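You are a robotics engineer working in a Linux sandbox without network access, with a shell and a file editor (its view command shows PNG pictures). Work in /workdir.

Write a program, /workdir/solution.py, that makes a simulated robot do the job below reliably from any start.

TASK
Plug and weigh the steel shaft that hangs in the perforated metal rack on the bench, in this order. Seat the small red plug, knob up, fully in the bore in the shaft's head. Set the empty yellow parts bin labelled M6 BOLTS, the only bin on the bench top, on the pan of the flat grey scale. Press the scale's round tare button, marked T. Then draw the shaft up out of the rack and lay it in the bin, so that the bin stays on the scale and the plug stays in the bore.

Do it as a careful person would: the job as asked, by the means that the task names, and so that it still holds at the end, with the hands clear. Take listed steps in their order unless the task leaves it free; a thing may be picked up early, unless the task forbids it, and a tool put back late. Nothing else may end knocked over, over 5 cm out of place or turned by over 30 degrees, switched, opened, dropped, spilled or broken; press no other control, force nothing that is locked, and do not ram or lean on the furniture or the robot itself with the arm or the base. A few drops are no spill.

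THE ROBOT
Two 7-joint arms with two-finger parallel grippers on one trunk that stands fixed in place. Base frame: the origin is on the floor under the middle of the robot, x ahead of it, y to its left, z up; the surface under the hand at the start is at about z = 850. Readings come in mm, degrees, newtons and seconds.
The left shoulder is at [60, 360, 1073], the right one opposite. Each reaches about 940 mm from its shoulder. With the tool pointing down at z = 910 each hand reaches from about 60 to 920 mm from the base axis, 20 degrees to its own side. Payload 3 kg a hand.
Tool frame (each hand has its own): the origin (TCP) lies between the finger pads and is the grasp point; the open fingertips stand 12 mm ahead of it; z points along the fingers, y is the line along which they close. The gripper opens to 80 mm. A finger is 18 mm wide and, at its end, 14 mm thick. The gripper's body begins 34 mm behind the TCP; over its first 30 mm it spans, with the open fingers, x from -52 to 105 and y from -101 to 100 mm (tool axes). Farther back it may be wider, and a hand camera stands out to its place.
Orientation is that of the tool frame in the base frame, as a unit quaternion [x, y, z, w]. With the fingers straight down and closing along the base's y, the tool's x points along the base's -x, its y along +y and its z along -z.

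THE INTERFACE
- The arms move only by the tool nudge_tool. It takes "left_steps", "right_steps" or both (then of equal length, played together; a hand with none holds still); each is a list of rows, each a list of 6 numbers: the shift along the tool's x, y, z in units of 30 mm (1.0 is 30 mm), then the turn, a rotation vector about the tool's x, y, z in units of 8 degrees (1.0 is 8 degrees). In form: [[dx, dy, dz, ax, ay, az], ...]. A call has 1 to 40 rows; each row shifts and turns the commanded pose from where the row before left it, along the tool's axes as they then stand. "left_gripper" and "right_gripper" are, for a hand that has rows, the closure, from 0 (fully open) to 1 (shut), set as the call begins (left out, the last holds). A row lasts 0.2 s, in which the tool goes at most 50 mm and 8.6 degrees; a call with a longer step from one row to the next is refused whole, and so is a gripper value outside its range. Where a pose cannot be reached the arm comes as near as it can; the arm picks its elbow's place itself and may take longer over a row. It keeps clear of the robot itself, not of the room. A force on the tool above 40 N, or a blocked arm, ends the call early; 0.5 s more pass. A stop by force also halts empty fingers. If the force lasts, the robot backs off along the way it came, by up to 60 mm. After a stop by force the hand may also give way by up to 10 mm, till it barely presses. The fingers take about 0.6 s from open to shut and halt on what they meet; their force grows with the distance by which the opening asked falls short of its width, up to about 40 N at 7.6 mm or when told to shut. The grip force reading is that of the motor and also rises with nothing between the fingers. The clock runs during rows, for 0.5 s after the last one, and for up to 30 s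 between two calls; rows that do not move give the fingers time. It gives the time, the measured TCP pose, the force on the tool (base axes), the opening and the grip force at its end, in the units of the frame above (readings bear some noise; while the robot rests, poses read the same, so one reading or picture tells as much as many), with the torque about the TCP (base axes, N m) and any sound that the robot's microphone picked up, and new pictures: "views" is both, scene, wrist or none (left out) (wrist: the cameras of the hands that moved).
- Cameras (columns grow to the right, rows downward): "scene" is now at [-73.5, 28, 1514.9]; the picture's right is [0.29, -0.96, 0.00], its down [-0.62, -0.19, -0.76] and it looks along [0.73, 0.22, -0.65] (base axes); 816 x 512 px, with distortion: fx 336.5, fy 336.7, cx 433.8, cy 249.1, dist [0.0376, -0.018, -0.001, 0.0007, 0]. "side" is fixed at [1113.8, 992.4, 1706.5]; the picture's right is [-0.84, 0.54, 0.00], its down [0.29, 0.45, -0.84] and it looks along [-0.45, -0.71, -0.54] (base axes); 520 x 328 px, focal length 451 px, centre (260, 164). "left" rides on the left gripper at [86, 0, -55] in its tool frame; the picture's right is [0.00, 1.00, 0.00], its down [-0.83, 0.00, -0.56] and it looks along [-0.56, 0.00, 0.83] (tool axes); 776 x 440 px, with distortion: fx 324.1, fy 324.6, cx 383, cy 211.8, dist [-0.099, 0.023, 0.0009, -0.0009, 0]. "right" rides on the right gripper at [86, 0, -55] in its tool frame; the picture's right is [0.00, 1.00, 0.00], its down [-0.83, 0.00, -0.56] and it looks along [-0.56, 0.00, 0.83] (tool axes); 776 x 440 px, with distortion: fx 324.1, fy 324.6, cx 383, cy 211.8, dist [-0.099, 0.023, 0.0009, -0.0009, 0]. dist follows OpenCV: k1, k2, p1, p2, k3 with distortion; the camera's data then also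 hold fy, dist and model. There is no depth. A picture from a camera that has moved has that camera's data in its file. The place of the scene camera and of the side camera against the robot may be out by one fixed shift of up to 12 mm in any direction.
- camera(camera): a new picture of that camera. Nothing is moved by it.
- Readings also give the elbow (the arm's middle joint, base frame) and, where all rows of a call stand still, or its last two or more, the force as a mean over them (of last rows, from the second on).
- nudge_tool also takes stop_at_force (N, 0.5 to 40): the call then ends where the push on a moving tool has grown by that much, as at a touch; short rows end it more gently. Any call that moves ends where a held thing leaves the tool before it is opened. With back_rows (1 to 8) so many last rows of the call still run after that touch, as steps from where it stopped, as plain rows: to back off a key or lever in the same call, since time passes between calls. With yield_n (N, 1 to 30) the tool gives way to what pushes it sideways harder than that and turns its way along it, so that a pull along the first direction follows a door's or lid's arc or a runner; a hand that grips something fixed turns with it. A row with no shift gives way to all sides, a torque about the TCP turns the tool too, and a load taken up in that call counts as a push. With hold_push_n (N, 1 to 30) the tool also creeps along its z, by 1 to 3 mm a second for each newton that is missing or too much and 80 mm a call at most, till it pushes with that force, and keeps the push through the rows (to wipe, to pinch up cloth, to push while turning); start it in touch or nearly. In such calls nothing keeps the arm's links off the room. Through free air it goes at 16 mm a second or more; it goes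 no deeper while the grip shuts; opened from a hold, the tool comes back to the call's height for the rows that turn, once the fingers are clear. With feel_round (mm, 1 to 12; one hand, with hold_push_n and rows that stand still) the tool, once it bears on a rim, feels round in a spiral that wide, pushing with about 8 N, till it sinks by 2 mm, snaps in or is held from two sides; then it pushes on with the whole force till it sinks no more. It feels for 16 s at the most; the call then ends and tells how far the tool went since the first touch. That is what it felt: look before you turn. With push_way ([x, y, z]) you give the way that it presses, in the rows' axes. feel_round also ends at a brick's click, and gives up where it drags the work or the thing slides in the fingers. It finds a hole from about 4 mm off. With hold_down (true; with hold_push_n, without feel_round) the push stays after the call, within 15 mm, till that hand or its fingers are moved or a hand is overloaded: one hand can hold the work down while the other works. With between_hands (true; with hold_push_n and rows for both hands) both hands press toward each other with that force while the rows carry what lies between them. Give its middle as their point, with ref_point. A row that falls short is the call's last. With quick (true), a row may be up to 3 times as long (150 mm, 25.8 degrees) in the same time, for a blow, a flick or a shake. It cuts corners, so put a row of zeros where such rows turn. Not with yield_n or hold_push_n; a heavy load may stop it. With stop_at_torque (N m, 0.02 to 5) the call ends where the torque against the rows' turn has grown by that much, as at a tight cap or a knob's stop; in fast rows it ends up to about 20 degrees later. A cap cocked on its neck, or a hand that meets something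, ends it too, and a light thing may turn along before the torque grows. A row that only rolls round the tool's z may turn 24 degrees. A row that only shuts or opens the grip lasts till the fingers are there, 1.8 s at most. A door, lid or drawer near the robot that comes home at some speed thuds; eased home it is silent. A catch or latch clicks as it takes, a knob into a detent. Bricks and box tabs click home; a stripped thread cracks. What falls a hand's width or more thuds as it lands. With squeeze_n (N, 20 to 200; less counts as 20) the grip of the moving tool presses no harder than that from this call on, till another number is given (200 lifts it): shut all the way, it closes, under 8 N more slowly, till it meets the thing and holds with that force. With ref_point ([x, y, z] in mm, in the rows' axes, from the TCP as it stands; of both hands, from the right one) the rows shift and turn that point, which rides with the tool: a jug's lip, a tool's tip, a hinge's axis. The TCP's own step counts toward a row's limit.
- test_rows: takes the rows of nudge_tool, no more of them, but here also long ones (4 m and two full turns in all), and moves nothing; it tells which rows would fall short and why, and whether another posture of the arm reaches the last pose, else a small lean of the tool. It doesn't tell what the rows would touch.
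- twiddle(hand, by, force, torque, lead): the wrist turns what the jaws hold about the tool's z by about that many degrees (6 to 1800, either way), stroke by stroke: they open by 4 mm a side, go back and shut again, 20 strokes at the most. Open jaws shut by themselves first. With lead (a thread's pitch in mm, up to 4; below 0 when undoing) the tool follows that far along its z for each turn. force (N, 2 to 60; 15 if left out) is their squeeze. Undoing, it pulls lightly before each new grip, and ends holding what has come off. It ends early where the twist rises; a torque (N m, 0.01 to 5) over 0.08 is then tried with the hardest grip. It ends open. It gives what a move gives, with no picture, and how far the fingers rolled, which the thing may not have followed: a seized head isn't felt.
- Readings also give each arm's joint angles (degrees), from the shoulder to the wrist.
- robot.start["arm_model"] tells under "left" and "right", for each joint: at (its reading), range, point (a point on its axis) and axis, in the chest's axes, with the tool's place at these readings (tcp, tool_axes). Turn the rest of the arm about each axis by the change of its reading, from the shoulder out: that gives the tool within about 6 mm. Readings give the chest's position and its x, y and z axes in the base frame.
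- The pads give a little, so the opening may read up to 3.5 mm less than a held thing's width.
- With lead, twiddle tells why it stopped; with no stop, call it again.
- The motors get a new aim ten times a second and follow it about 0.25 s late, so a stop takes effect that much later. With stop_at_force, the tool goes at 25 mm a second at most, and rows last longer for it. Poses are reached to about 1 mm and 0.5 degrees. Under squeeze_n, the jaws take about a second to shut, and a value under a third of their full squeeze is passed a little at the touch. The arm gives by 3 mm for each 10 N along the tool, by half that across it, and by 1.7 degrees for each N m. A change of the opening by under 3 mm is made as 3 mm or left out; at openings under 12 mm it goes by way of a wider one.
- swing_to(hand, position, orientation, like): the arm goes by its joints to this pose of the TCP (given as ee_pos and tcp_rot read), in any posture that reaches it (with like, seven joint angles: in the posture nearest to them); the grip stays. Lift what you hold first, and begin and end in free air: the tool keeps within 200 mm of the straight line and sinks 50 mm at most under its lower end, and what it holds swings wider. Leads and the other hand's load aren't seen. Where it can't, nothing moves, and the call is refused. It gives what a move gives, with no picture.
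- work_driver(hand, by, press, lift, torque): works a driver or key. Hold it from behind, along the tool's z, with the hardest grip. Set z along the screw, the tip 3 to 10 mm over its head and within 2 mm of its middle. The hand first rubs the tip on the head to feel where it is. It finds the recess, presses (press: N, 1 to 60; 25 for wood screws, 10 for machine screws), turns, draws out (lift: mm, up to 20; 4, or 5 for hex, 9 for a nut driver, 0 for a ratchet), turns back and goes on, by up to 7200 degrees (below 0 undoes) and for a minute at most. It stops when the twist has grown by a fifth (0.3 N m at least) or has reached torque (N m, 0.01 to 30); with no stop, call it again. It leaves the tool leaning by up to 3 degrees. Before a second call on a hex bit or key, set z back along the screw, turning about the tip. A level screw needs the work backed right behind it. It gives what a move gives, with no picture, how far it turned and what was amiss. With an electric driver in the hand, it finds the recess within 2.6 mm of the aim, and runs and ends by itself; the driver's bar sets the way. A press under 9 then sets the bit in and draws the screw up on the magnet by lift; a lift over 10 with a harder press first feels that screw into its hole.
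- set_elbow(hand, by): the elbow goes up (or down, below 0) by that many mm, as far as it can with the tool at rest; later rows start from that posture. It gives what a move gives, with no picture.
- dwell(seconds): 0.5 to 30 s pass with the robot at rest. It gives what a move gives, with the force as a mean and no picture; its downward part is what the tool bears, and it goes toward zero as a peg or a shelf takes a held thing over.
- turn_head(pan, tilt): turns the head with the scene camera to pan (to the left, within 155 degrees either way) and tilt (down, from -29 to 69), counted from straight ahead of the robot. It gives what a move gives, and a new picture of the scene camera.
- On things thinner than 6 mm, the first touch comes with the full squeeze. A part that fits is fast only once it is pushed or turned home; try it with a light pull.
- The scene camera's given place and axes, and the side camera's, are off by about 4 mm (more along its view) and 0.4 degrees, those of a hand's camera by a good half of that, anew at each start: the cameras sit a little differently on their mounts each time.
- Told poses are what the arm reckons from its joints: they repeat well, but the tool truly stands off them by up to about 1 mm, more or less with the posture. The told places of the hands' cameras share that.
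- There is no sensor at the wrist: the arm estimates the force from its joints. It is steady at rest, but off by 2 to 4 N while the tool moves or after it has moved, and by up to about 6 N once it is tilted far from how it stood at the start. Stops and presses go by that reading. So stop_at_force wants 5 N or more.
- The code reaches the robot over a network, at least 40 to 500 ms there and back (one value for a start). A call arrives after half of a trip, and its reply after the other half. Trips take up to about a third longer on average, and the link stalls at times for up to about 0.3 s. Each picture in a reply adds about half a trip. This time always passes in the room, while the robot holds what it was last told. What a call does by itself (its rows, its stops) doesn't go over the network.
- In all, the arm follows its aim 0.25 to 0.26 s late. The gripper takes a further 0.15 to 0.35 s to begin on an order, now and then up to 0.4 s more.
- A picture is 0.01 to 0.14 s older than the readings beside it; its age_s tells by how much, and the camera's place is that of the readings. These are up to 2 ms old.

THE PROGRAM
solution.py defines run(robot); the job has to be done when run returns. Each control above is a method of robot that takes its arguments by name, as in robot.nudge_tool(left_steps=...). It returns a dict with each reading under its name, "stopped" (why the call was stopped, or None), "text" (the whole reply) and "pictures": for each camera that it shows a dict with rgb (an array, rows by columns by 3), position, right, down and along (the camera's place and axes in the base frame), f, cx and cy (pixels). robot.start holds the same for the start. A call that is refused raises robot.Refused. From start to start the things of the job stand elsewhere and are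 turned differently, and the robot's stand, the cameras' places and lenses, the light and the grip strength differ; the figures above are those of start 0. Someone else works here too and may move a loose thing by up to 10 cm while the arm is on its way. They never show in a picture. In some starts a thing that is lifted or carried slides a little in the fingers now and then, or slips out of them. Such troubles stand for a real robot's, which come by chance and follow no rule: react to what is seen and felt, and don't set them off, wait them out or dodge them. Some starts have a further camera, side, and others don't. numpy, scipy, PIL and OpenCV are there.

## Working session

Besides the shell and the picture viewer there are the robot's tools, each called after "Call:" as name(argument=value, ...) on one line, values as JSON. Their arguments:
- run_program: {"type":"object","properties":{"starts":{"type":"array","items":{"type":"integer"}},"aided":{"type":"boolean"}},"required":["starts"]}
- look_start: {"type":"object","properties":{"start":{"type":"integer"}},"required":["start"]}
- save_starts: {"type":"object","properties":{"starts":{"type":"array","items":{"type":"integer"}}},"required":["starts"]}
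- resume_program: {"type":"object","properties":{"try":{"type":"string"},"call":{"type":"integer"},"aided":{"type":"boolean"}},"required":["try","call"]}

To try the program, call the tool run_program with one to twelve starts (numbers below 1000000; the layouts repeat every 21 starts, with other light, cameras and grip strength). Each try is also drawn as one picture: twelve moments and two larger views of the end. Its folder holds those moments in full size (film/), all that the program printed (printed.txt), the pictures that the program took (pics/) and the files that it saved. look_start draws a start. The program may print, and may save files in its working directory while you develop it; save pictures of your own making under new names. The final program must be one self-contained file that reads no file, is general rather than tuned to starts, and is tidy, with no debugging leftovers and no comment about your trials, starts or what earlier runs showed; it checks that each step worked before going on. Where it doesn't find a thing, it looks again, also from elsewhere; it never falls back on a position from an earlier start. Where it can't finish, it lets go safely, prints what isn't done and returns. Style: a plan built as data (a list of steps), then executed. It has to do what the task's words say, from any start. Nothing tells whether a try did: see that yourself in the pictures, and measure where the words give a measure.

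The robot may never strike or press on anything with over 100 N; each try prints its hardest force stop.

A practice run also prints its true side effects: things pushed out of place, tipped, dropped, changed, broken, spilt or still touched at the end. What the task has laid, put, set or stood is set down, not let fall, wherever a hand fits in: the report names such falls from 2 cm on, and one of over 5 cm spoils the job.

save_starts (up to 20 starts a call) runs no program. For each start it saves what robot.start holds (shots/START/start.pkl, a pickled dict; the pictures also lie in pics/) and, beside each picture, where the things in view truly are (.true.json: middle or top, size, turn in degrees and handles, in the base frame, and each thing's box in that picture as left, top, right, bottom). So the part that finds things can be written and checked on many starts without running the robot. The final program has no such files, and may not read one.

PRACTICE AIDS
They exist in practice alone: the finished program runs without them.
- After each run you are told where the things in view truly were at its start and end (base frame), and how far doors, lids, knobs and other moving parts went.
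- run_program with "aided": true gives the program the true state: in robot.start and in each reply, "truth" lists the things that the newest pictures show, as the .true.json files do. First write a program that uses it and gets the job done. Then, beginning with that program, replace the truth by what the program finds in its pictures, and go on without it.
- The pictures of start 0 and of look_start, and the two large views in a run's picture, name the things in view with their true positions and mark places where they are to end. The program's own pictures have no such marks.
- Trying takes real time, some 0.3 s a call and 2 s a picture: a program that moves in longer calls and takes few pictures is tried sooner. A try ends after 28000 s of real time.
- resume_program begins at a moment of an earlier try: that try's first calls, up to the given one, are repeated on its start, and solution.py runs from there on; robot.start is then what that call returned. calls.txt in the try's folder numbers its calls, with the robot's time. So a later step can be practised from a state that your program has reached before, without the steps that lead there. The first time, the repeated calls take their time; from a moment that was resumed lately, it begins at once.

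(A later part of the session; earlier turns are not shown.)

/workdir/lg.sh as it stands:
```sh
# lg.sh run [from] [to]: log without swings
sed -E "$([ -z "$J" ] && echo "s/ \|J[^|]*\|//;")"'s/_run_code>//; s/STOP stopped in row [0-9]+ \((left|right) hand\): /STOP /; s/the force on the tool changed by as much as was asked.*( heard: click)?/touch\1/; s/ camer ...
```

Call:
run_program(starts=[7,3031,0,1,5,6,10,11,15,16,19,25])

```text
start 7: the program ran to its end; ended at 140 s after 82 calls; force stops 0; side effects: none; picture: runs/058_start7/film.png
truly, at the start (base frame, mm): red bore plug middle [768.0, -379.0, 867.0], turned 122.0 degrees; shaft bore at A4 top [900.0, 182.0, 999.0], turned -90.0 degrees; yellow parts bin middle [716.0, 215.0, 893.0], turned -19.0 degrees; kitchen scale pan top [723.0, -30.0, 868.0], turned -90.0 degrees; kitchen scale tare button middle [619.0, -85.0, 869.0], slid to -0.0 (shut 0.0, open 2.0); steel shaft middle [900.0, 182.0, 948.0], turned -16.0 degrees; kitchen scale middle [705.0, -30.0, 859.0], turned -90.0 degrees
truly, at the end (base frame, mm): red bore plug middle [900.0, 181.0, 1039.0], turned 85.0 degrees; shaft bore at A4 top [900.0, 181.0, 999.0], turned -89.0 degrees; yellow parts bin middle [716.0, 215.0, 893.0], turned -19.0 degrees; kitchen scale pan top [723.0, -30.0, 868.0], turned -90.0 degrees; kitchen scale tare button middle [619.0, -85.0, 869.0], slid to -0.0 (shut 0.0, open 2.0); steel shaft middle [900.0, 181.0, 948.0], turned -15.0 degrees; kitchen scale middle [705.0, -30.0, 859.0], turned -90.0 degrees
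truly, parts that move: kitchen scale tare button slides from 0 (shut) to 2 (open) mm: -0 at the start, -0 to -0 on the way, -0 at the end; clamp wedge bolt slides from 0 (shut) to 72 (open) mm: 0 at the start, 0 to 0 on the way, 0 at the end; right bench drawer slides from 0 (shut) to 340 (open) mm: 0 at the start, 0 to 0 on the way, 0 at the end
seat the plug in the shaft's bore: hook: dropped at [ 2.7 -0.9 10.5]
Done.

start 3031: the program ran to its end; ended at 149 s after 89 calls; force stops 0; side effects: none; picture: runs/058_start3031/film.png
truly, at the start (base frame, mm): red bore plug middle [768.0, -379.0, 867.0], turned 122.0 degrees; shaft bore at A4 top [900.0, 182.0, 999.0], turned -90.0 degrees; yellow parts bin middle [716.0, 215.0, 893.0], turned -19.0 degrees; kitchen scale pan top [723.0, -30.0, 868.0], turned -90.0 degrees; kitchen scale tare button middle [619.0, -85.0, 869.0], slid to -0.0 (shut 0.0, open 2.0); steel shaft middle [900.0, 182.0, 948.0], turned -16.0 degrees
truly, at the end (base frame, mm): red bore plug middle [900.0, 182.0, 1039.0], turned 72.0 degrees; shaft bore at A4 top [900.0, 182.0, 999.0], turned -90.0 degrees; yellow parts bin middle [716.0, 215.0, 893.0], turned -19.0 degrees; kitchen scale pan top [723.0, -30.0, 868.0], turned -90.0 degrees; kitchen scale tare button middle [619.0, -85.0, 869.0], slid to -0.0 (shut 0.0, open 2.0); steel shaft middle [900.0, 182.0, 948.0], turned -16.0 degrees; clamp wedge bolt middle [1070.0, 540.0, 1138.0], slid to 0.0 (shut 0.0, open 72.0); kitchen scale middle [705.0, -30.0, 859.0], turned -90.0 degrees
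truly, parts that move: kitchen scale tare button slides from 0 (shut) to 2 (open) mm: -0 at the start, -0 to -0 on the way, -0 at the end; clamp wedge bolt slides from 0 (shut) to 72 (open) mm: 0 at the start, 0 to 0 on the way, 0 at the end; right bench drawer slides from 0 (shut) to 340 (open) mm: 0 at the start, 0 to 0 on the way, 0 at the end
seat the plug in the shaft's bore: hook: dropped at [3.9 3.8 1.1]
Done.

start 0: the program ran to its end; ended at 131 s after 62 calls; force stops 0; side effects: none; picture: runs/058_start0/film.png
truly, at the start (base frame, mm): red bore plug middle [637.0, -281.0, 867.0], turned -26.0 degrees; shaft bore at A4 top [800.0, 182.0, 999.0], turned -90.0 degrees; yellow parts bin middle [603.0, 329.0, 893.0], turned 172.0 degrees; kitchen scale pan top [623.0, -30.0, 868.0], turned -90.0 degrees; kitchen scale tare button middle [519.0, -85.0, 869.0], slid to -0.0 (shut 0.0, open 2.0); steel shaft middle [800.0, 182.0, 948.0], turned -16.0 degrees; kitchen scale middle [605.0, -30.0, 859.0], turned -90.0 degrees
truly, at the end (base frame, mm): red bore plug middle [800.0, 182.0, 1039.0], turned -46.0 degrees; shaft bore at A4 top [800.0, 182.0, 999.0], turned -90.0 degrees; yellow parts bin middle [603.0, 329.0, 893.0], turned 172.0 degrees; kitchen scale pan top [623.0, -30.0, 868.0], turned -90.0 degrees; kitchen scale tare button middle [519.0, -85.0, 869.0], slid to -0.0 (shut 0.0, open 2.0); steel shaft middle [800.0, 182.0, 948.0], turned -16.0 degrees; clamp wedge bolt middle [970.0, 540.0, 1138.0], slid to 0.0 (shut 0.0, open 72.0); kitchen scale middle [605.0, -30.0, 859.0], turned -90.0 degrees
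truly, parts that move: kitchen scale tare button slides from 0 (shut) to 2 (open) mm: -0 at the start, -0 to -0 on the way, -0 at the end; clamp wedge bolt slides from 0 (shut) to 72 (open) mm: 0 at the start, 0 to 0 on the way, 0 at the end; right bench drawer slides from 0 (shut) to 340 (open) mm: 0 at the start, 0 to 0 on the way, 0 at the end
seat the plug in the shaft's bore: hook: dropped at [-0.3  3.3 10.3]
Done.

start 1: the program ran to its end; ended at 96 s after 55 calls; force stops 0; side effects: none; picture: runs/058_start1/film.png
truly, at the start (base frame, mm): red bore plug middle [459.0, -862.0, 867.0], turned 50.0 degrees; shaft bore at A4 top [550.0, -368.0, 999.0], turned -90.0 degrees; yellow parts bin middle [350.0, -124.0, 893.0], turned -71.0 degrees; kitchen scale pan top [373.0, -580.0, 868.0], turned -90.0 degrees; kitchen scale tare button middle [269.0, -635.0, 869.0], slid to -0.0 (shut 0.0, open 2.0); steel shaft middle [550.0, -368.0, 948.0], turned -16.0 degrees; clamp wedge bolt middle [720.0, -10.0, 1138.0], slid to 0.0 (shut 0.0, open 72.0); red sealing clamp middle [791.0, 100.0, 1232.0], turned to 100.0 degrees (shut 0.0, open 100.0); leak tester start button middle [510.0, 128.0, 886.0], slid to -0.0 (shut 0.0, open 4.0); laser marker door middle [590.0, 359.0, 1061.0], turned to 0.0 degrees (shut 0.0, open 115.0); kitchen scale middle [355.0, -580.0, 859.0], turned -90.0 degrees; leak tester power switch middle [507.0, 177.0, 879.0], turned to 0.0 degrees (shut 0.0, open 90.0)
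truly, at the end (base frame, mm): red bore plug middle [550.0, -368.0, 1039.0], turned -140.0 degrees; shaft bore at A4 top [550.0, -368.0, 999.0], turned -90.0 degrees; yellow parts bin middle [350.0, -124.0, 893.0], turned -71.0 degrees; kitchen scale pan top [373.0, -580.0, 868.0], turned -90.0 degrees; kitchen scale tare button middle [269.0, -635.0, 869.0], slid to -0.0 (shut 0.0, open 2.0); steel shaft middle [550.0, -368.0, 948.0], turned -16.0 degrees; clamp wedge bolt middle [720.0, -10.0, 1138.0], slid to 0.0 (shut 0.0, open 72.0); kitchen scale middle [355.0, -580.0, 859.0], turned -90.0 degrees
truly, parts that move: kitchen scale tare button slides from 0 (shut) to 2 (open) mm: -0 at the start, -0 to -0 on the way, -0 at the end; clamp wedge bolt slides from 0 (shut) to 72 (open) mm: 0 at the start, 0 to 0 on the way, 0 at the end; red sealing clamp turns from 0 (shut) to 100 (open) degrees: 100 at the start, 100 to 100 on the way, 100 at the end; leak tester start button slides from 0 (shut) to 4 (open) mm: -0 at the start, -0 to -0 on the way, -0 at the end; laser marker door turns from 0 (shut) to 115 (open) degrees: 0 at the start, 0 to 0 on the way, 0 at the end; leak tester power switch turns from 0 (shut) to 90 (open) degrees: 0 at the start, 0 to 0 on the way, 0 at the end; right bench drawer slides from 0 (shut) to 340 (open) mm: 0 at the start, 0 to 0 on the way, 0 at the end
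seat the plug in the shaft's bore: hook: dropped at [3.  1.7 8.6]
Done.

start 5: the program ran to its end; ended at 105 s after 66 calls; force stops 0; side effects: none; picture: runs/058_start5/film.png
truly, at the start (base frame, mm): red bore plug middle [418.0, -255.0, 867.0], turned -40.0 degrees; shaft bore at A4 top [600.0, 82.0, 999.0], turned -90.0 degrees; yellow parts bin middle [418.0, 252.0, 893.0], turned -150.0 degrees; kitchen scale pan top [423.0, -130.0, 868.0], turned -90.0 degrees; kitchen scale tare button middle [319.0, -185.0, 869.0], slid to -0.0 (shut 0.0, open 2.0); steel shaft middle [600.0, 82.0, 948.0], turned -16.0 degrees; clamp wedge bolt middle [770.0, 440.0, 1138.0], slid to 0.0 (shut 0.0, open 72.0); red sealing clamp middle [841.0, 550.0, 1232.0], turned to 100.0 degrees (shut 0.0, open 100.0); kitchen scale middle [405.0, -130.0, 859.0], turned -90.0 degrees
truly, at the end (base frame, mm): red bore plug middle [600.0, 82.0, 1039.0], turned -75.0 degrees; shaft bore at A4 top [600.0, 82.0, 999.0], turned -90.0 degrees; yellow parts bin middle [418.0, 252.0, 893.0], turned -150.0 degrees; kitchen scale pan top [423.0, -130.0, 868.0], turned -90.0 degrees; kitchen scale tare button middle [319.0, -185.0, 869.0], slid to -0.0 (shut 0.0, open 2.0); steel shaft middle [600.0, 82.0, 948.0], turned -16.0 degrees; clamp wedge bolt middle [770.0, 440.0, 1138.0], slid to 0.0 (shut 0.0, open 72.0); kitchen scale middle [405.0, -130.0, 859.0], turned -90.0 degrees
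truly, parts that move: kitchen scale tare button slides from 0 (shut) to 2 (open) mm: -0 at the start, -0 to -0 on the way, -0 at the end; clamp wedge bolt slides from 0 (shut) to 72 (open) mm: 0 at the start, 0 to 0 on the way, 0 at the end; red sealing clamp turns from 0 (shut) to 100 (open) degrees: 100 at the start, 100 to 100 on the way, 100 at the end; right bench drawer slides from 0 (shut) to 340 (open) mm: 0 at the start, 0 to 0 on the way, 0 at the end
seat the plug in the shaft's bore: hook: dropped at [-0.2  3.8  7.9]
Done.

start 6: the program ran to its end; ended at 107 s after 63 calls; force stops 0; side effects: none; picture: runs/058_start6/film.png
truly, at the start (base frame, mm): red bore plug middle [561.0, -355.0, 867.0], turned -44.0 degrees; shaft bore at A4 top [800.0, 182.0, 999.0], turned -90.0 degrees; yellow parts bin middle [575.0, 433.0, 893.0], turned 103.0 degrees; kitchen scale pan top [623.0, -30.0, 868.0], turned -90.0 degrees; kitchen scale tare button middle [519.0, -85.0, 869.0], slid to -0.0 (shut 0.0, open 2.0); steel shaft middle [800.0, 182.0, 948.0], turned -16.0 degrees; kitchen scale middle [605.0, -30.0, 859.0], turned -90.0 degrees; clamp wedge bolt middle [970.0, 540.0, 1138.0], slid to 0.0 (shut 0.0, open 72.0)
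truly, at the end (base frame, mm): red bore plug middle [800.0, 182.0, 1039.0], turned -45.0 degrees; shaft bore at A4 top [800.0, 182.0, 999.0], turned -89.0 degrees; yellow parts bin middle [575.0, 433.0, 893.0], turned 103.0 degrees; kitchen scale pan top [623.0, -30.0, 868.0], turned -90.0 degrees; kitchen scale tare button middle [519.0, -85.0, 869.0], slid to -0.0 (shut 0.0, open 2.0); steel shaft middle [800.0, 182.0, 948.0], turned -15.0 degrees; kitchen scale middle [605.0, -30.0, 859.0], turned -90.0 degrees
truly, parts that move: kitchen scale tare button slides from 0 (shut) to 2 (open) mm: -0 at the start, -0 to -0 on the way, -0 at the end; clamp wedge bolt slides from 0 (shut) to 72 (open) mm: 0 at the start, 0 to 0 on the way, 0 at the end; right bench drawer slides from 0 (shut) to 340 (open) mm: 0 at the start, 0 to 0 on the way, 0 at the end
seat the plug in the shaft's bore: hook: dropped at [-1.7 -2.   1.2]
Done.

start 10: the program ran to its end; ended at 128 s after 66 calls; force stops 0; side effects: none; picture: runs/058_start10/film.png
truly, at the start (base frame, mm): red bore plug middle [445.0, -156.0, 867.0], turned -141.0 degrees; shaft bore at A4 top [750.0, 232.0, 999.0], turned -90.0 degrees; yellow parts bin middle [572.0, 330.0, 893.0], turned 180.0 degrees; kitchen scale pan top [573.0, 20.0, 868.0], turned -90.0 degrees; kitchen scale tare button middle [469.0, -35.0, 869.0], slid to -0.0 (shut 0.0, open 2.0); steel shaft middle [750.0, 232.0, 948.0], turned -16.0 degrees; kitchen scale middle [555.0, 20.0, 859.0], turned -90.0 degrees
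truly, at the end (base frame, mm): red bore plug middle [750.0, 232.0, 1039.0], turned 161.0 degrees; shaft bore at A4 top [750.0, 232.0, 999.0], turned -90.0 degrees; yellow parts bin middle [572.0, 330.0, 893.0], turned 180.0 degrees; kitchen scale pan top [573.0, 20.0, 868.0], turned -90.0 degrees; kitchen scale tare button middle [469.0, -35.0, 869.0], slid to -0.0 (shut 0.0, open 2.0); steel shaft middle [750.0, 232.0, 948.0], turned -16.0 degrees; kitchen scale middle [555.0, 20.0, 859.0], turned -90.0 degrees
truly, parts that move: kitchen scale tare button slides from 0 (shut) to 2 (open) mm: -0 at the start, -0 to -0 on the way, -0 at the end; clamp wedge bolt slides from 0 (shut) to 72 (open) mm: 0 at the start, 0 to 0 on the way, 0 at the end; right bench drawer slides from 0 (shut) to 340 (open) mm: 0 at the start, 0 to 0 on the way, 0 at the end
seat the plug in the shaft's bore: hook: dropped at [ 0.9 -0.9  7.3]
Done.

start 11: the program ran to its end; ended at 275 s after 133 calls; force stops 0; side effects: none; picture: runs/058_start11/film.png
truly, at the start (base frame, mm): red bore plug middle [641.0, -707.0, 867.0], turned -22.0 degrees; shaft bore at A4 top [750.0, -168.0, 999.0], turned -90.0 degrees; yellow parts bin middle [575.0, 42.0, 893.0], turned -169.0 degrees; kitchen scale pan top [573.0, -380.0, 868.0], turned -90.0 degrees; kitchen scale tare button middle [469.0, -435.0, 869.0], slid to -0.0 (shut 0.0, open 2.0); steel shaft middle [750.0, -168.0, 948.0], turned -16.0 degrees; kitchen scale middle [555.0, -380.0, 859.0], turned -90.0 degrees
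truly, at the end (base frame, mm): red bore plug middle [750.0, -168.0, 1039.0], turned 138.0 degrees; shaft bore at A4 top [750.0, -168.0, 999.0], turned -88.0 degrees; yellow parts bin middle [534.0, 156.0, 893.0], turned -169.0 degrees; kitchen scale pan top [573.0, -380.0, 868.0], turned -90.0 degrees; kitchen scale tare button middle [469.0, -435.0, 869.0], slid to -0.0 (shut 0.0, open 2.0); steel shaft middle [750.0, -168.0, 948.0], turned -14.0 degrees; clamp wedge bolt middle [920.0, 190.0, 1138.0], slid to 0.0 (shut 0.0, open 72.0); kitchen scale middle [555.0, -380.0, 859.0], turned -90.0 degrees
truly, parts that move: kitchen scale tare button slides from 0 (shut) to 2 (open) mm: -0 at the start, -0 to -0 on the way, -0 at the end; right bench drawer slides from 0 (shut) to 340 (open) mm: 0 at the start, 0 to 0 on the way, 0 at the end; clamp wedge bolt slides from 0 (shut) to 72 (open) mm: 0 at the start, 0 to 0 on the way, 0 at the end; leak tester start button slides from 0 (shut) to 4 (open) mm: -0 at the start, -0 to -0 on the way, -0 at the end; left bench drawer slides from 0 (shut) to 340 (open) mm: 0 at the start, 0 to 0 on the way, 0 at the end; leak tester power switch turns from 0 (shut) to 90 (open) degrees: 0 at the start, 0 to 0 on the way, 0 at the end
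seat the plug in the shaft's bore: the fingers have no good hold of the plug
seat the plug in the shaft's bore: the fingers have no good hold of the plug
seat the plug in the shaft's bore: hook: dropped at [ 0.6  3.1 10. ]
Done.

start 15: the program ran to its end; ended at 119 s after 68 calls; force stops 0; side effects: none; picture: runs/058_start15/film.png
truly, at the start (base frame, mm): red bore plug middle [378.0, -870.0, 867.0], turned -86.0 degrees; shaft bore at A4 top [550.0, -368.0, 999.0], turned -90.0 degrees; yellow parts bin middle [381.0, -145.0, 893.0], turned -170.0 degrees; kitchen scale pan top [373.0, -580.0, 868.0], turned -90.0 degrees; kitchen scale tare button middle [269.0, -635.0, 869.0], slid to -0.0 (shut 0.0, open 2.0); steel shaft middle [550.0, -368.0, 948.0], turned -16.0 degrees; clamp wedge bolt middle [720.0, -10.0, 1138.0], slid to 0.0 (shut 0.0, open 72.0); red sealing clamp middle [791.0, 100.0, 1232.0], turned to 100.0 degrees (shut 0.0, open 100.0); leak tester start button middle [510.0, 128.0, 886.0], slid to -0.0 (shut 0.0, open 4.0); laser marker door middle [590.0, 359.0, 1061.0], turned to 0.0 degrees (shut 0.0, open 115.0); leak tester power switch middle [507.0, 177.0, 879.0], turned to 0.0 degrees (shut 0.0, open 90.0); kitchen scale middle [355.0, -580.0, 859.0], turned -90.0 degrees
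truly, at the end (base frame, mm): red bore plug middle [550.0, -367.0, 1039.0], turned 9.0 degrees; shaft bore at A4 top [550.0, -366.0, 999.0], turned -89.0 degrees; yellow parts bin middle [381.0, -145.0, 893.0], turned -170.0 degrees; kitchen scale pan top [373.0, -580.0, 868.0], turned -90.0 degrees; kitchen scale tare button middle [269.0, -635.0, 869.0], slid to -0.0 (shut 0.0, open 2.0); steel shaft middle [550.0, -366.0, 948.0], turned -15.0 degrees; clamp wedge bolt middle [720.0, -10.0, 1138.0], slid to 0.0 (shut 0.0, open 72.0); kitchen scale middle [355.0, -580.0, 859.0], turned -90.0 degrees
truly, parts that move: kitchen scale tare button slides from 0 (shut) to 2 (open) mm: -0 at the start, -0 to -0 on the way, -0 at the end; clamp wedge bolt slides from 0 (shut) to 72 (open) mm: 0 at the start, 0 to 0 on the way, 0 at the end; red sealing clamp turns from 0 (shut) to 100 (open) degrees: 100 at the start, 100 to 100 on the way, 100 at the end; leak tester start button slides from 0 (shut) to 4 (open) mm: -0 at the start, -0 to -0 on the way, -0 at the end; laser marker door turns from 0 (shut) to 115 (open) degrees: 0 at the start, 0 to 0 on the way, 0 at the end; leak tester power switch turns from 0 (shut) to 90 (open) degrees: 0 at the start, 0 to 0 on the way, 0 at the end; right bench drawer slides from 0 (shut) to 340 (open) mm: 0 at the start, 0 to 0 on the way, 0 at the end
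seat the plug in the shaft's bore: hook: dropped at [ 1.8 -2.3  0.6]
Done.

start 16: the program ran to its end; ended at 105 s after 63 calls; force stops 0; side effects: none; picture: runs/058_start16/film.png
truly, at the start (base frame, mm): red bore plug middle [523.0, -723.0, 867.0], turned -149.0 degrees; shaft bore at A4 top [750.0, -168.0, 999.0], turned -90.0 degrees; yellow parts bin middle [533.0, -90.0, 893.0], turned 46.0 degrees; kitchen scale pan top [573.0, -380.0, 868.0], turned -90.0 degrees; kitchen scale tare button middle [469.0, -435.0, 869.0], slid to -0.0 (shut 0.0, open 2.0); steel shaft middle [750.0, -168.0, 948.0], turned -16.0 degrees; kitchen scale middle [555.0, -380.0, 859.0], turned -90.0 degrees
truly, at the end (base frame, mm): red bore plug middle [750.0, -168.0, 1039.0], turned -3.0 degrees; shaft bore at A4 top [750.0, -168.0, 999.0], turned -89.0 degrees; yellow parts bin middle [533.0, -90.0, 893.0], turned 46.0 degrees; kitchen scale pan top [573.0, -380.0, 868.0], turned -90.0 degrees; kitchen scale tare button middle [469.0, -435.0, 869.0], slid to -0.0 (shut 0.0, open 2.0); steel shaft middle [750.0, -168.0, 948.0], turned -15.0 degrees; clamp wedge bolt middle [920.0, 190.0, 1138.0], slid to 0.0 (shut 0.0, open 72.0); kitchen scale middle [555.0, -380.0, 859.0], turned -90.0 degrees
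truly, parts that move: kitchen scale tare button slides from 0 (shut) to 2 (open) mm: -0 at the start, -0 to -0 on the way, -0 at the end; clamp wedge bolt slides from 0 (shut) to 72 (open) mm: 0 at the start, 0 to 0 on the way, 0 at the end; right bench drawer slides from 0 (shut) to 340 (open) mm: 0 at the start, 0 to 0 on the way, 0 at the end
seat the plug in the shaft's bore: hook: dropped at [-0.6  3.1  4.2]
Done.

start 19: the program ran to its end; ended at 153 s after 90 calls; force stops 0; side effects: none; picture: runs/058_start19/film.png
truly, at the start (base frame, mm): red bore plug middle [371.0, -447.0, 867.0], turned 56.0 degrees; shaft bore at A4 top [600.0, 82.0, 999.0], turned -90.0 degrees; yellow parts bin middle [415.0, 344.0, 893.0], turned -23.0 degrees; kitchen scale pan top [423.0, -130.0, 868.0], turned -90.0 degrees; kitchen scale tare button middle [319.0, -185.0, 869.0], slid to -0.0 (shut 0.0, open 2.0); steel shaft middle [600.0, 82.0, 948.0], turned -16.0 degrees; clamp wedge bolt middle [770.0, 440.0, 1138.0], slid to 0.0 (shut 0.0, open 72.0); red sealing clamp middle [841.0, 550.0, 1232.0], turned to 100.0 degrees (shut 0.0, open 100.0); kitchen scale middle [405.0, -130.0, 859.0], turned -90.0 degrees
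truly, at the end (base frame, mm): red bore plug middle [599.0, 83.0, 1040.0], turned 105.0 degrees; shaft bore at A4 top [599.0, 84.0, 999.0], turned -87.0 degrees; yellow parts bin middle [415.0, 344.0, 893.0], turned -23.0 degrees; kitchen scale pan top [423.0, -130.0, 868.0], turned -90.0 degrees; kitchen scale tare button middle [319.0, -185.0, 869.0], slid to -0.0 (shut 0.0, open 2.0); steel shaft middle [599.0, 85.0, 948.0], turned -13.0 degrees; clamp wedge bolt middle [770.0, 440.0, 1138.0], slid to 0.0 (shut 0.0, open 72.0); kitchen scale middle [405.0, -130.0, 859.0], turned -90.0 degrees
truly, parts that move: kitchen scale tare button slides from 0 (shut) to 2 (open) mm: -0 at the start, -0 to -0 on the way, -0 at the end; clamp wedge bolt slides from 0 (shut) to 72 (open) mm: 0 at the start, 0 to 0 on the way, 0 at the end; red sealing clamp turns from 0 (shut) to 100 (open) degrees: 100 at the start, 100 to 100 on the way, 100 at the end; right bench drawer slides from 0 (shut) to 340 (open) mm: 0 at the start, 0 to 0 on the way, 0 at the end
seat the plug in the shaft's bore: hook: dropped at [2.5 0.2 2. ]
Done.

start 25: the program ran to its end; ended at 246 s after 107 calls; force stops 0; side effects: none; picture: runs/058_start25/film.png
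truly, at the start (base frame, mm): red bore plug middle [766.0, -382.0, 867.0], turned -24.0 degrees; shaft bore at A4 top [900.0, 182.0, 999.0], turned -90.0 degrees; yellow parts bin middle [663.0, 310.0, 893.0], turned 5.0 degrees; kitchen scale pan top [723.0, -30.0, 868.0], turned -90.0 degrees; kitchen scale tare button middle [619.0, -85.0, 869.0], slid to -0.0 (shut 0.0, open 2.0); steel shaft middle [900.0, 182.0, 948.0], turned -16.0 degrees; kitchen scale middle [705.0, -30.0, 859.0], turned -90.0 degrees
truly, at the end (base frame, mm): red bore plug middle [906.0, 181.0, 1050.0], turned 14.0 degrees; shaft bore at A4 top [900.0, 182.0, 999.0], turned -90.0 degrees; yellow parts bin middle [663.0, 310.0, 893.0], turned 5.0 degrees; kitchen scale pan top [723.0, -30.0, 868.0], turned -90.0 degrees; kitchen scale tare button middle [619.0, -85.0, 869.0], slid to -0.0 (shut 0.0, open 2.0); steel shaft middle [900.0, 182.0, 948.0], turned -16.0 degrees
truly, parts that move: kitchen scale tare button slides from 0 (shut) to 2 (open) mm: -0 at the start, -0 to -0 on the way, -0 at the end; clamp wedge bolt slides from 0 (shut) to 72 (open) mm: 0 at the start, 0 to 0 on the way, 0 at the end; right bench drawer slides from 0 (shut) to 340 (open) mm: 0 at the start, 0 to 0 on the way, 0 at the end
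seat the plug in the shaft's bore: hook: dropped at [-2.7 -0.7 -0.2]
seat the plug in the shaft's bore: no arm can take the plug
seat the plug in the shaft's bore: no arm can take the plug
seat the plug in the shaft's bore: no arm can take the plug
seat the plug in the shaft's bore: no arm can take the plug
seat the plug in the shaft's bore: no arm can take the plug
seat the plug in the shaft's bore: no arm can take the plug
seat the plug in the shaft's bore: no arm can take the plug
seat the plug in the shaft's bore: no arm can take the plug
seat the plug in the shaft's bore: no arm can take the plug
seat the plug in the shaft's bore: no arm can take the plug
seat the plug in the shaft's bore: no arm can take the plug
seat the plug in the shaft's bore: no arm can take the plug
seat the plug in the shaft's bore: no arm can take the plug
seat the plug in the shaft's bore: no arm can take the plug
seat the plug in the shaft's bore: no arm can take the plug
seat the plug in the shaft's bore: no arm can take the plug
seat the plug in the shaft's bore: no arm can take the plug
seat the plug in the shaft's bore: no arm can take the plug
Not done: seat the plug in the shaft's bore
```

```bash
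cd /workdir && sh lg.sh 058_start25 52 66 | grep -v -e "test ok" | head -40; cat tp.py; sed -n 1,400p src/3_motion.py | grep -n "def \|^class\|^[A-Z_]* =" 
```

```text
 52 t=102 take_plug>grasp>grip l [729.  -33.5 903.6] F[-0.1  0.6  1.3] g11.1
 53 t=106 _drop>carry>move l [ 902.3  181.6 1086.7] F[ 0.7 -0.1 -0.7] g10.8
 54 t=107 seat_plug>insert_plug>rise l [ 902.5  181.2 1116.9] F[ 0.4 -0.9 -1.4] g10.8
 55 t=107 seat_plug>insert_plug>picture 'left'}
        share 0.82/0.4
      find_held_plug -> [ 901.3  178.1 1080.7] yaw -11.8 lean 0.8 (0.2s)
 56 t=109 _drop>carry>move l [ 902.3  186.  1083.7] F[ 1.3 -0.6 -1.9] g10.8
 57 t=112 insert_plug>_drop>grip l [ 902.2  185.9 1083.8] F[ 1.4 -0.5 -1.7] g30.0
 58 t=113 insert_plug>_drop>grip l [ 902.2  185.9 1083.8] F[ 1.3 -0.6 -1.7] g30.0
!!! seat the plug in the shaft's bore: hook: dropped at [-2.7 -0.7 -0.2]
 59 t=114 attempt>make_safe>rise l [ 902.3  185.8 1097.9] F[ 1.4 -1.7 -2.7] g30.0
 62 t=122 views>overview>head_picture turn_head {'pan': -8.1, 'tilt': 47.9}
 65 t=127 close_up>inspect>picture 'left'}
        share 0.93/0.64
      find_plug_on_shaft -> [ 898.9  181.9 1036.3] yaw -1.1 lean 36.3 (0.4s)
      choose(224) -> None (0.3s)
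      choose(448) -> None (0.6s)
      choose(224) -> None (0.3s)
      choose(448) -> None (0.4s)
!!! seat the plug in the shaft's bore: no arm can take the plug
# offline planner test with true places
import json,pickle,glob,time,sys
exec(''.join(open(f).read() for f in sorted(glob.glob('src/[1234]*.py'))))
np.set_printoptions(precision=1,suppress=True,linewidth=200)
def truth(i):
    T={}
    for f in glob.glob(f'shots/{i}/pics/*.true.json'):
        for t in json.load(open(f))['things']: T[t['name']]=t
    return T
class Fake:
    def __init__(s,i): s.start=pickle.load(open(f'shots/{i}/start.pkl','rb'))
def job(i):
    T=truth(i); j=Job(Fake(i)); sh=np.array(T['steel shaft']['centre'])
    j.rack=level(sh[0]+125,sh[1]+40,RACK_TOP); j.bore=level(*sh[:2],HEAD_TOP); j.scale=level(*T['kitchen scale pan']['top'])
    b=T['yellow parts bin']; j.bin=level(*b['centre'][:2],BENCH,b['yaw']-90); j.plug=level(*T['red bore plug']['centre'][:2],BENCH)
    for h,a in j.body.arms.items(): j.body.readings[h+'_joint angles']=a.parked(0)
    return j
def show(r):
    if r is None: return 'NONE'
    return r.hand[0]+' %.0f '%r.score+' '.join(f'{k}={v:.0f}' if isinstance(v,(float,int)) else f'{k}={v.yaw:.0f}/{v.lean:.0f}@{v.at[2]:.0f}' if isinstance(v,Pose) else f'{k}={v}' for k,v in (r.choice._asdict().items() if r.choice else []))
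def tryit(f):
    try: return f()
    except Setback as e: return None
if __name__=='__main__':
  for i in map(int,sys.argv[1:]) if sys.argv[1:] else range(21):
    j=job(i); t=time.time(); r=tryit(j.plug_route); print(i,j.bore.at[:2],'PLUG',show(r),'%.1fs'%(time.time()-t))
    if r and r.choice.goal=='pan': j.plug=j.scale; print('      then',show(tryit(j.plug_route)))
    print('    LAY',[show(j.shaft_route(j.scale.then(level(*BIN_AT,lip)))) for lip in (90,-90)])
    for k in range(3):
        t=time.time(); r=tryit(j.bin_route); print('    BIN %.0f'%j.bin.yaw,show(r),'%.1fs'%(time.time()-t))
        if r is None: break
        j.bin=r.choice.goal
        if j.bin.at[2]>860: break
    aims = [(pointing(j.scale.yaw + aside, tilt, spin), abs(aside) / 5 + abs(tilt - 30) / 10) for aside, tilt, spin in itertools.product((0, 8, -8), (22, 28, 35, 45), (0, 180))]
    print('    TARE',show(j.body.choose([Option(hand, j.tare_way(axes), cost, None) for hand in SIDE for axes, cost in aims], j.blocks("scale"))))
8:HAND_BALLS = np.array([[x, y, -34, 0] for x in (-30, 30) for y in np.linspace(-101, 101, 9)]
12:FINGER_BALLS = np.array([[0, y, 0, 16] for y in (-47, 0, 47)], float)
13:LINK_RADIUS = 72.0
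14:MAST_AT = (-165, 0, 50)         # what carries the head, in the chest's frame
15:STRETCHED = 27.0                # the elbow's angle when the arm is straight
18:def block(frame, low, high):
23:def room_to(blocks, centres, radii):
33:class Arm:
36:    def __init__(self, start, hand):
55:    def parked(self, azimuth):
59:    def folded(self, azimuth, roll):
63:    def bearing(self, point):
66:    def forward(self, joints):
78:    def pose(self, joints):
82:    def solve(self, joints, at, axes, rounds):
94:    def postures(self, at, axes, swivel):
105:    def after(self, joints, way):
111:    def links(self, joints):
118:    def room(self, joints, blocks, balls=HAND_BALLS):
125:    def drawn_in(self, joints):
129:    def detours(self, first, last, blocks):
145:    def judge(self, ways, blocks, swivel):
167:class Setback(Exception):
170:    def __init__(self, reason, undone=None):
175:class Refusal(Setback):
179:def rows_through(poses):
184:class Body:
187:    def __init__(self, robot):
193:    def call(self, control, **arguments):
201:    def pose(self, hand):
205:    def joints(self, hand):
208:    def gap(self, hand):
211:    def picture(self, camera):
214:    def head_picture(self, pan, tilt):
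217:    def nudge(self, hand, rows, gap=None, **options):
223:    def grip(self, hand, gap):
227:    def follow(self, hand, way, step, swing, **options):
236:    def move(self, hand, way, step=40, swing=8, within=6.0, **options):
249:    def feel(self, hand, way, force, step=5):
253:    def settle(self, hand, way, force):
258:    def swing(self, hand, joints):
272:    def travel(self, hand, joints, blocks):
282:    def choose(self, options, blocks, least=4.0):
298:    def can_follow(self, hand, way):
304:def other_hand(hand):
```

```bash
cd /workdir && cat src/3_motion.py
```

```text
# ------------------------------------------------------------ reach and room

Block = namedtuple("Block", "pose half padding", defaults=[0])
Option = namedtuple("Option", "hand way cost choice")
Route = namedtuple("Route", "hand way choice joints score")

# The hand as balls in the tool frame: x, y, z, radius.
HAND_BALLS = np.array([[x, y, -34, 0] for x in (-30, 30) for y in np.linspace(-101, 101, 9)]
                      + [[0, y, -66, 32] for y in np.linspace(-72, 72, 5)]
                      + [[-42, 0, -60, 14], [-42, 0, -80, 14], [92, 0, -62, 24], [58, 0, -80, 12],
                         [0, 0, -125, 50], [0, 0, -175, 55], [0, 0, -235, 55]], float)
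FINGER_BALLS = np.array([[0, y, 0, 16] for y in (-47, 0, 47)], float)
LINK_RADIUS = 72.0
MAST_AT = (-165, 0, 50)         # what carries the head, in the chest's frame
STRETCHED = 27.0                # the elbow's angle when the arm is straight


def block(frame, low, high):
    low, high = np.array(low, float), np.array(high, float)
    return Block(Pose(frame.place((low + high) / 2), frame.axes), (high - low) / 2)


def room_to(blocks, centres, radii):
    """The least gap between some balls and some blocks, for each set of balls."""
    room = np.full(centres.shape[:-2], np.inf)
    for pose, half, padding in blocks:
        beyond = abs(pose.local(centres)) - half
        gaps = np.linalg.norm(np.maximum(beyond, 0), axis=-1) + np.minimum(beyond.max(-1), 0) - radii
        room = np.minimum(room, gaps.min(-1) - padding)
    return room


class Arm:
    """An arm's kinematics, worked out for many postures at once."""

    def __init__(self, start, hand):
        model = start["arm_model"][hand]
        chest = Pose(np.array(start["chest position"], float), np.array(start["chest axes"], float).T)
        self.rest = np.array(model["at"], float)
        self.low, self.high = np.array(model["range"], float).T
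        self.low[3] = STRETCHED
        self.points = chest.place(model["point"])
        axes = np.array(model["axis"]) @ chest.axes.T
        self.axes = axes / np.linalg.norm(axes, axis=1, keepdims=True)
        tool_axes = Rotation.from_matrix(np.transpose(model["tool_axes"])).as_matrix()
        self.tool = chest.then(Pose(np.array(model["tcp"]), tool_axes))
        self.side, self.shoulder = SIDE[hand], self.points[0]
        self.pan_sense = np.sign(self.axes[0, 2])
        self.roll_sense = np.sign(self.axes[6] @ self.tool.axes[:, 2])
        self.column = Block(level(*self.shoulder).shifted(-170 * Z), 170 * Z, 66)
        self.mast = Block(chest.then(level(*MAST_AT)), 450 * Z, 110)
        self.parked_blocks = [self.column._replace(padding=92),
                              Block(level(*self.shoulder).shifted(640 * Z), np.array([150, 150, 0]), 150)]

    def parked(self, azimuth):
        """The posture with the hand raised over the shoulder, which is narrowest toward the azimuth."""
        return np.array([self.pan_sense * azimuth, -45, 0, 80, 0, 87, 0], float)

    def folded(self, azimuth, roll):
        """The posture with the hand drawn in, high and pointing down."""
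        return np.array([self.pan_sense * azimuth, -42, 0, 135, 0, 87, roll], float)

    def bearing(self, point):
        return heading(point - self.shoulder)

    def forward(self, joints):
        """Tool positions, tool axes, and a point and a direction for each joint."""
        spin, shift = np.tile(np.eye(3), (len(joints), 1, 1)), np.zeros((len(joints), 3))
        points, axes = [], []
        for point, axis, angle in zip(self.points, self.axes, np.radians(joints - self.rest).T[..., None, None]):
            points.append(spin @ point + shift)
            axes.append(spin @ axis)
            cross = np.cross(np.eye(3), axis)
            spin = spin @ (np.eye(3) + np.sin(angle) * cross + (1 - np.cos(angle)) * (cross @ cross))
            shift = points[-1] - spin @ point
        return spin @ self.tool.at + shift, spin @ self.tool.axes, np.stack(points, 1), np.stack(axes, 1)

    def pose(self, joints):
        at, axes, _, _ = self.forward(joints[None])
        return Pose(at[0], axes[0])

    def solve(self, joints, at, axes, rounds):
        """The postures that reach these poses with the least motion, and by how much they miss."""
        for _ in range(rounds):
            now_at, now_axes, points, pivots = self.forward(joints)
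            error = np.c_[(at - now_at) / 300, np.cross(now_axes, axes, axis=1).sum(2) / 2]
            rates = np.concatenate([np.cross(pivots, now_at[:, None] - points) / 300, pivots], 2)
            damped = rates.swapaxes(1, 2) @ rates + 1e-4 * np.eye(6)
            change = (rates @ np.linalg.solve(damped, error[..., None]))[..., 0]
            change *= 0.4 / np.maximum(abs(change).max(1, keepdims=True), 0.4)
            joints = np.clip(joints + np.degrees(change), self.low, self.high)
        return joints, np.linalg.norm(at - now_at, axis=1) + 40 * np.linalg.norm(axes - now_axes, axis=(1, 2))

    def postures(self, at, axes, swivel):
        """Elbow-up postures for these poses, with the elbow swung aside by about `swivel`."""
        wrists = at - 200 * axes[..., 2] - self.shoulder
        joints = np.tile([0.0, 5, swivel, 100, 0, 75, 0], (len(at), 1))
        joints[:, 0] = self.pan_sense * np.degrees(np.arctan2(wrists[:, 1], wrists[:, 0])) - swivel
        rest = self.forward(joints)[1].swapaxes(1, 2) @ axes
        roll = np.degrees(np.arctan2(rest[:, 1, 0] - rest[:, 0, 1], rest[:, 0, 0] + rest[:, 1, 1]))
        middle = (self.low[6] + self.high[6]) / 2
        joints[:, 6] = middle + wrap(self.roll_sense * roll - middle)
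        return self.solve(joints, at, axes, 14)

    def after(self, joints, way):
        """The posture at the end of a way that begins in this one."""
        for pose in along(way, 70, 14):
            joints = self.solve(joints[None], pose.at[None], pose.axes[None], 4)[0][0]
        return joints

    def links(self, joints):
        """The middles of balls: one for the bulge beside the wrist, then the forearm from the elbow to the wrist."""
        _, _, points, axes = self.forward(joints)
        elbow, wrist = points[:, 3:4], points[:, 4:5]
        forearm = elbow + (wrist - elbow) * np.linspace(0, 1, 5)[:, None]
        return np.concatenate([wrist - 62 * self.side * axes[:, 5:6], forearm], 1)

    def room(self, joints, blocks, balls=HAND_BALLS):
        """The least gap between the arm and the blocks, its own column or the mast, for each posture."""
        at, axes, _, _ = self.forward(joints)
        centres = at[:, None] + balls[:, :3] @ axes.swapaxes(1, 2)
        return np.minimum(room_to([*blocks, self.column, self.mast], centres, balls[:, 3]),
                          room_to(blocks, self.links(joints), LINK_RADIUS))

    def drawn_in(self, joints):
        """The folded posture that faces the same way as this one."""
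        return self.folded(self.bearing((self.links(joints[None])[0, -1] + self.pose(joints).at) / 2), joints[6])

    def detours(self, first, last, blocks):
        """The clearest ways from one posture to another, as lists of postures, the shortest first."""
        here, there, pose = self.drawn_in(first), self.drawn_in(last), self.pose(first)
        detours = [[], [(first + last + here + there) / 4], [(first + here) / 2, (last + there) / 2],
                   [(here + there) / 2], [here], [there], [here, there], [here, self.folded(0, 0), there]]
        raised = self.after(first, [pose, pose.shifted(150 * Z)])
        detours += [[raised, *detour] for detour in detours]
        lacks = []
        for detour in detours:
            stations = [first, *detour, last]
            trail = np.concatenate([np.linspace(a, b, 25) for a, b in zip(stations, stations[1:])])
            room, at = self.room(trail, blocks, np.r_[HAND_BALLS, FINGER_BALLS]), self.forward(trail)[0]
            from_ends = [room[end] + 0.2 * np.linalg.norm(at - at[end], axis=1) for end in (0, -1)]
            lacks.append(max((np.minimum(np.minimum(*from_ends), 40) - room).max() - 3, 0))
        return [[*detours[k], last] for k in np.argsort(lacks, kind="stable") if lacks[k] < min(lacks) + 15]

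    def judge(self, ways, blocks, swivel):
        """For each way the posture to begin it in, and how much it leaves to spare in the joints and in the room."""
        count = max(map(len, ways))
        stations = [[way[min(k, len(way) - 1)] for way in ways] for k in range(count)]
        at, axes = (np.array([[pose[part] for pose in poses] for poses in stations]) for part in (0, 1))
        first, miss = self.postures(at[0], axes[0], swivel)
        joints, spare = first.copy(), np.where(miss < 2, np.inf, -np.inf)
        for k in range(count):
            live = np.flatnonzero(spare > 0)
            if not len(live):
                break
            after, miss = self.solve(joints[live], at[k, live], axes[k, live], 4)
            limits = np.minimum(after - self.low, self.high - after).min(1)
            jerk = abs(after - joints[live]).max(1)
            spare[live] = np.min([spare[live], limits, 45 - jerk, self.room(after, blocks)], 0)
            spare[live[miss >= 2]] = -1
            joints[live] = after
        return first, spare


# -------------------------------------------------------------------- motion

class Setback(Exception):
    """An attempt that did not come off; `undone` is the act of an earlier step that has to be done again."""

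    def __init__(self, reason, undone=None):
        super().__init__(reason)
        self.undone = undone


class Refusal(Setback):
    """A call that the robot would not carry out."""


def rows_through(poses):
    return np.reshape([np.r_[before.local(after.at) / 30, turn_between(before.axes, after.axes) / 8]
                       for before, after in zip(poses, poses[1:])], (-1, 6))


class Body:
    """The robot, moved by poses rather than rows."""

    def __init__(self, robot):
        self.robot = robot
        self.readings = dict(robot.start)
        self.arms = {hand: Arm(robot.start, hand) for hand in SIDE}
        self.shunned = []           # routes that led to a setback

    def call(self, control, **arguments):
        try:
            reply = getattr(self.robot, control)(**arguments)
        except self.robot.Refused as refusal:
            raise Refusal(f"{control} was refused: {refusal}") from refusal
        self.readings.update(reply)
        return reply

    def pose(self, hand):
        return Pose(np.array(self.readings[f"{hand}_ee_pos"], float),
                    Rotation.from_quat(self.readings[f"{hand}_tcp_rot"]).as_matrix())

    def joints(self, hand):
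        return np.array(self.readings[f"{hand}_joint angles"], float)

    def gap(self, hand):
        return self.readings[f"{hand}_finger_gap"]

    def picture(self, camera):
        return Picture(self.call("camera", camera=camera)["pictures"][camera])

    def head_picture(self, pan, tilt):
        return Picture(self.call("turn_head", pan=float(pan), tilt=float(tilt))["pictures"]["scene"])

    def nudge(self, hand, rows, gap=None, **options):
        options[f"{hand}_steps"] = np.asarray(rows, float).tolist()
        if gap is not None:
            options[f"{hand}_gripper"] = 1 - gap / OPENING
        return self.call("nudge_tool", **options)

    def grip(self, hand, gap):
        self.nudge(hand, np.zeros((5, 6)), gap)
        return self.gap(hand)

    def follow(self, hand, way, step, swing, **options):
        """Take the tool through some poses; the reply of the last call tells whether it was stopped."""
        rows = np.r_[rows_through(along([self.pose(hand), *way], step, swing)), np.zeros((1, 6))]
        for begin in range(0, len(rows), 40):
            reply = self.nudge(hand, rows[begin:begin + 40], **options)
            if reply["stopped"]:
                break
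        return reply

    def move(self, hand, way, step=40, swing=8, within=6.0, **options):
        """A move through free air, which has to arrive."""
        for _ in range(3):
            stopped = self.follow(hand, way, step, swing, **options)["stopped"]
            if stopped:
                raise Setback(stopped)
            way = way[-1:]
            miss = apart(self.pose(hand), way[0])
            if miss < within:
                return
        if miss > 6:
            raise Setback(f"the {hand} hand fell short of its aim")

    def feel(self, hand, way, force, step=5):
        """A slow move that ends at a touch, with the reply."""
        return self.follow(hand, way, step, 2, stop_at_force=force)

    def settle(self, hand, way, force):
        """Lower a load till it rests. The force reading wanders, so a touch is felt for twice."""
        if self.feel(hand, way, force, step=3)["stopped"]:
            self.feel(hand, way[-1:], force, step=2)

    def swing(self, hand, joints):
        """Go to a posture straight through the joints, in parts that keep the tool near a line."""
        arm, now = self.arms[hand], self.joints(hand)
        if abs(joints - now).max() < 1:
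            return
        halfway = (now + joints) / 2
        begin, middle, end = arm.pose(now), arm.pose(halfway), arm.pose(joints)
        if length(middle.at - (begin.at + end.at) / 2) > 130 or middle.at[2] < min(begin.at[2], end.at[2]) - 30:
            self.swing(hand, halfway)
        reply = self.call("swing_to", hand=hand, position=end.at.tolist(), like=joints.tolist(),
                          orientation=Rotation.from_matrix(end.axes).as_quat().tolist())
        if reply["stopped"]:
            raise Setback(reply["stopped"])

    def travel(self, hand, joints, blocks):
        """Take an empty hand to a posture round the blocks, by another way where the robot refuses one."""
        for rank in range(6):
            detours = self.arms[hand].detours(self.joints(hand), joints, blocks)
            with suppress(Refusal):
                for station in detours[rank % len(detours)]:
                    self.swing(hand, station)
                return
        raise Setback(f"the {hand} arm finds no way to its next posture")

    def choose(self, options, blocks, least=4.0):
        """The best of some options, by what it leaves to spare, its cost and how far off it begins."""
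        best = None
        for hand, arm in self.arms.items():
            own = [option for option in options if option.hand == hand]
            ways = [along(option.way, 70, 14) for option in own]
            costs = [option.cost + 6 * sum(route.hand == hand and apart(route.way[0], option.way[0]) < 12
                                           for route in self.shunned) for option in own]
            for swivel in (0, 35, -35) if own else ():
                first, spare = arm.judge(ways, blocks + self.arms[other_hand(hand)].parked_blocks, swivel)
                scores = np.minimum(spare, 22) - costs - abs(first - self.joints(hand)).max(1) / 60 - abs(swivel) / 20
                k = np.where(spare > least, scores, -np.inf).argmax()
                if spare[k] > least and (best is None or scores[k] > best.score):
                    best = Route(hand, own[k].way, own[k].choice, first[k], scores[k])
        return best

    def can_follow(self, hand, way):
        """Whether the robot itself finds a way in reach from where the hand is."""
        rows = rows_through([self.pose(hand), *way])
        return f"{hand} hand would fall short" not in self.call("test_rows", **{f"{hand}_steps": rows[:40].tolist()})


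def other_hand(hand):
    return "left" if hand == "right" else "right"
```

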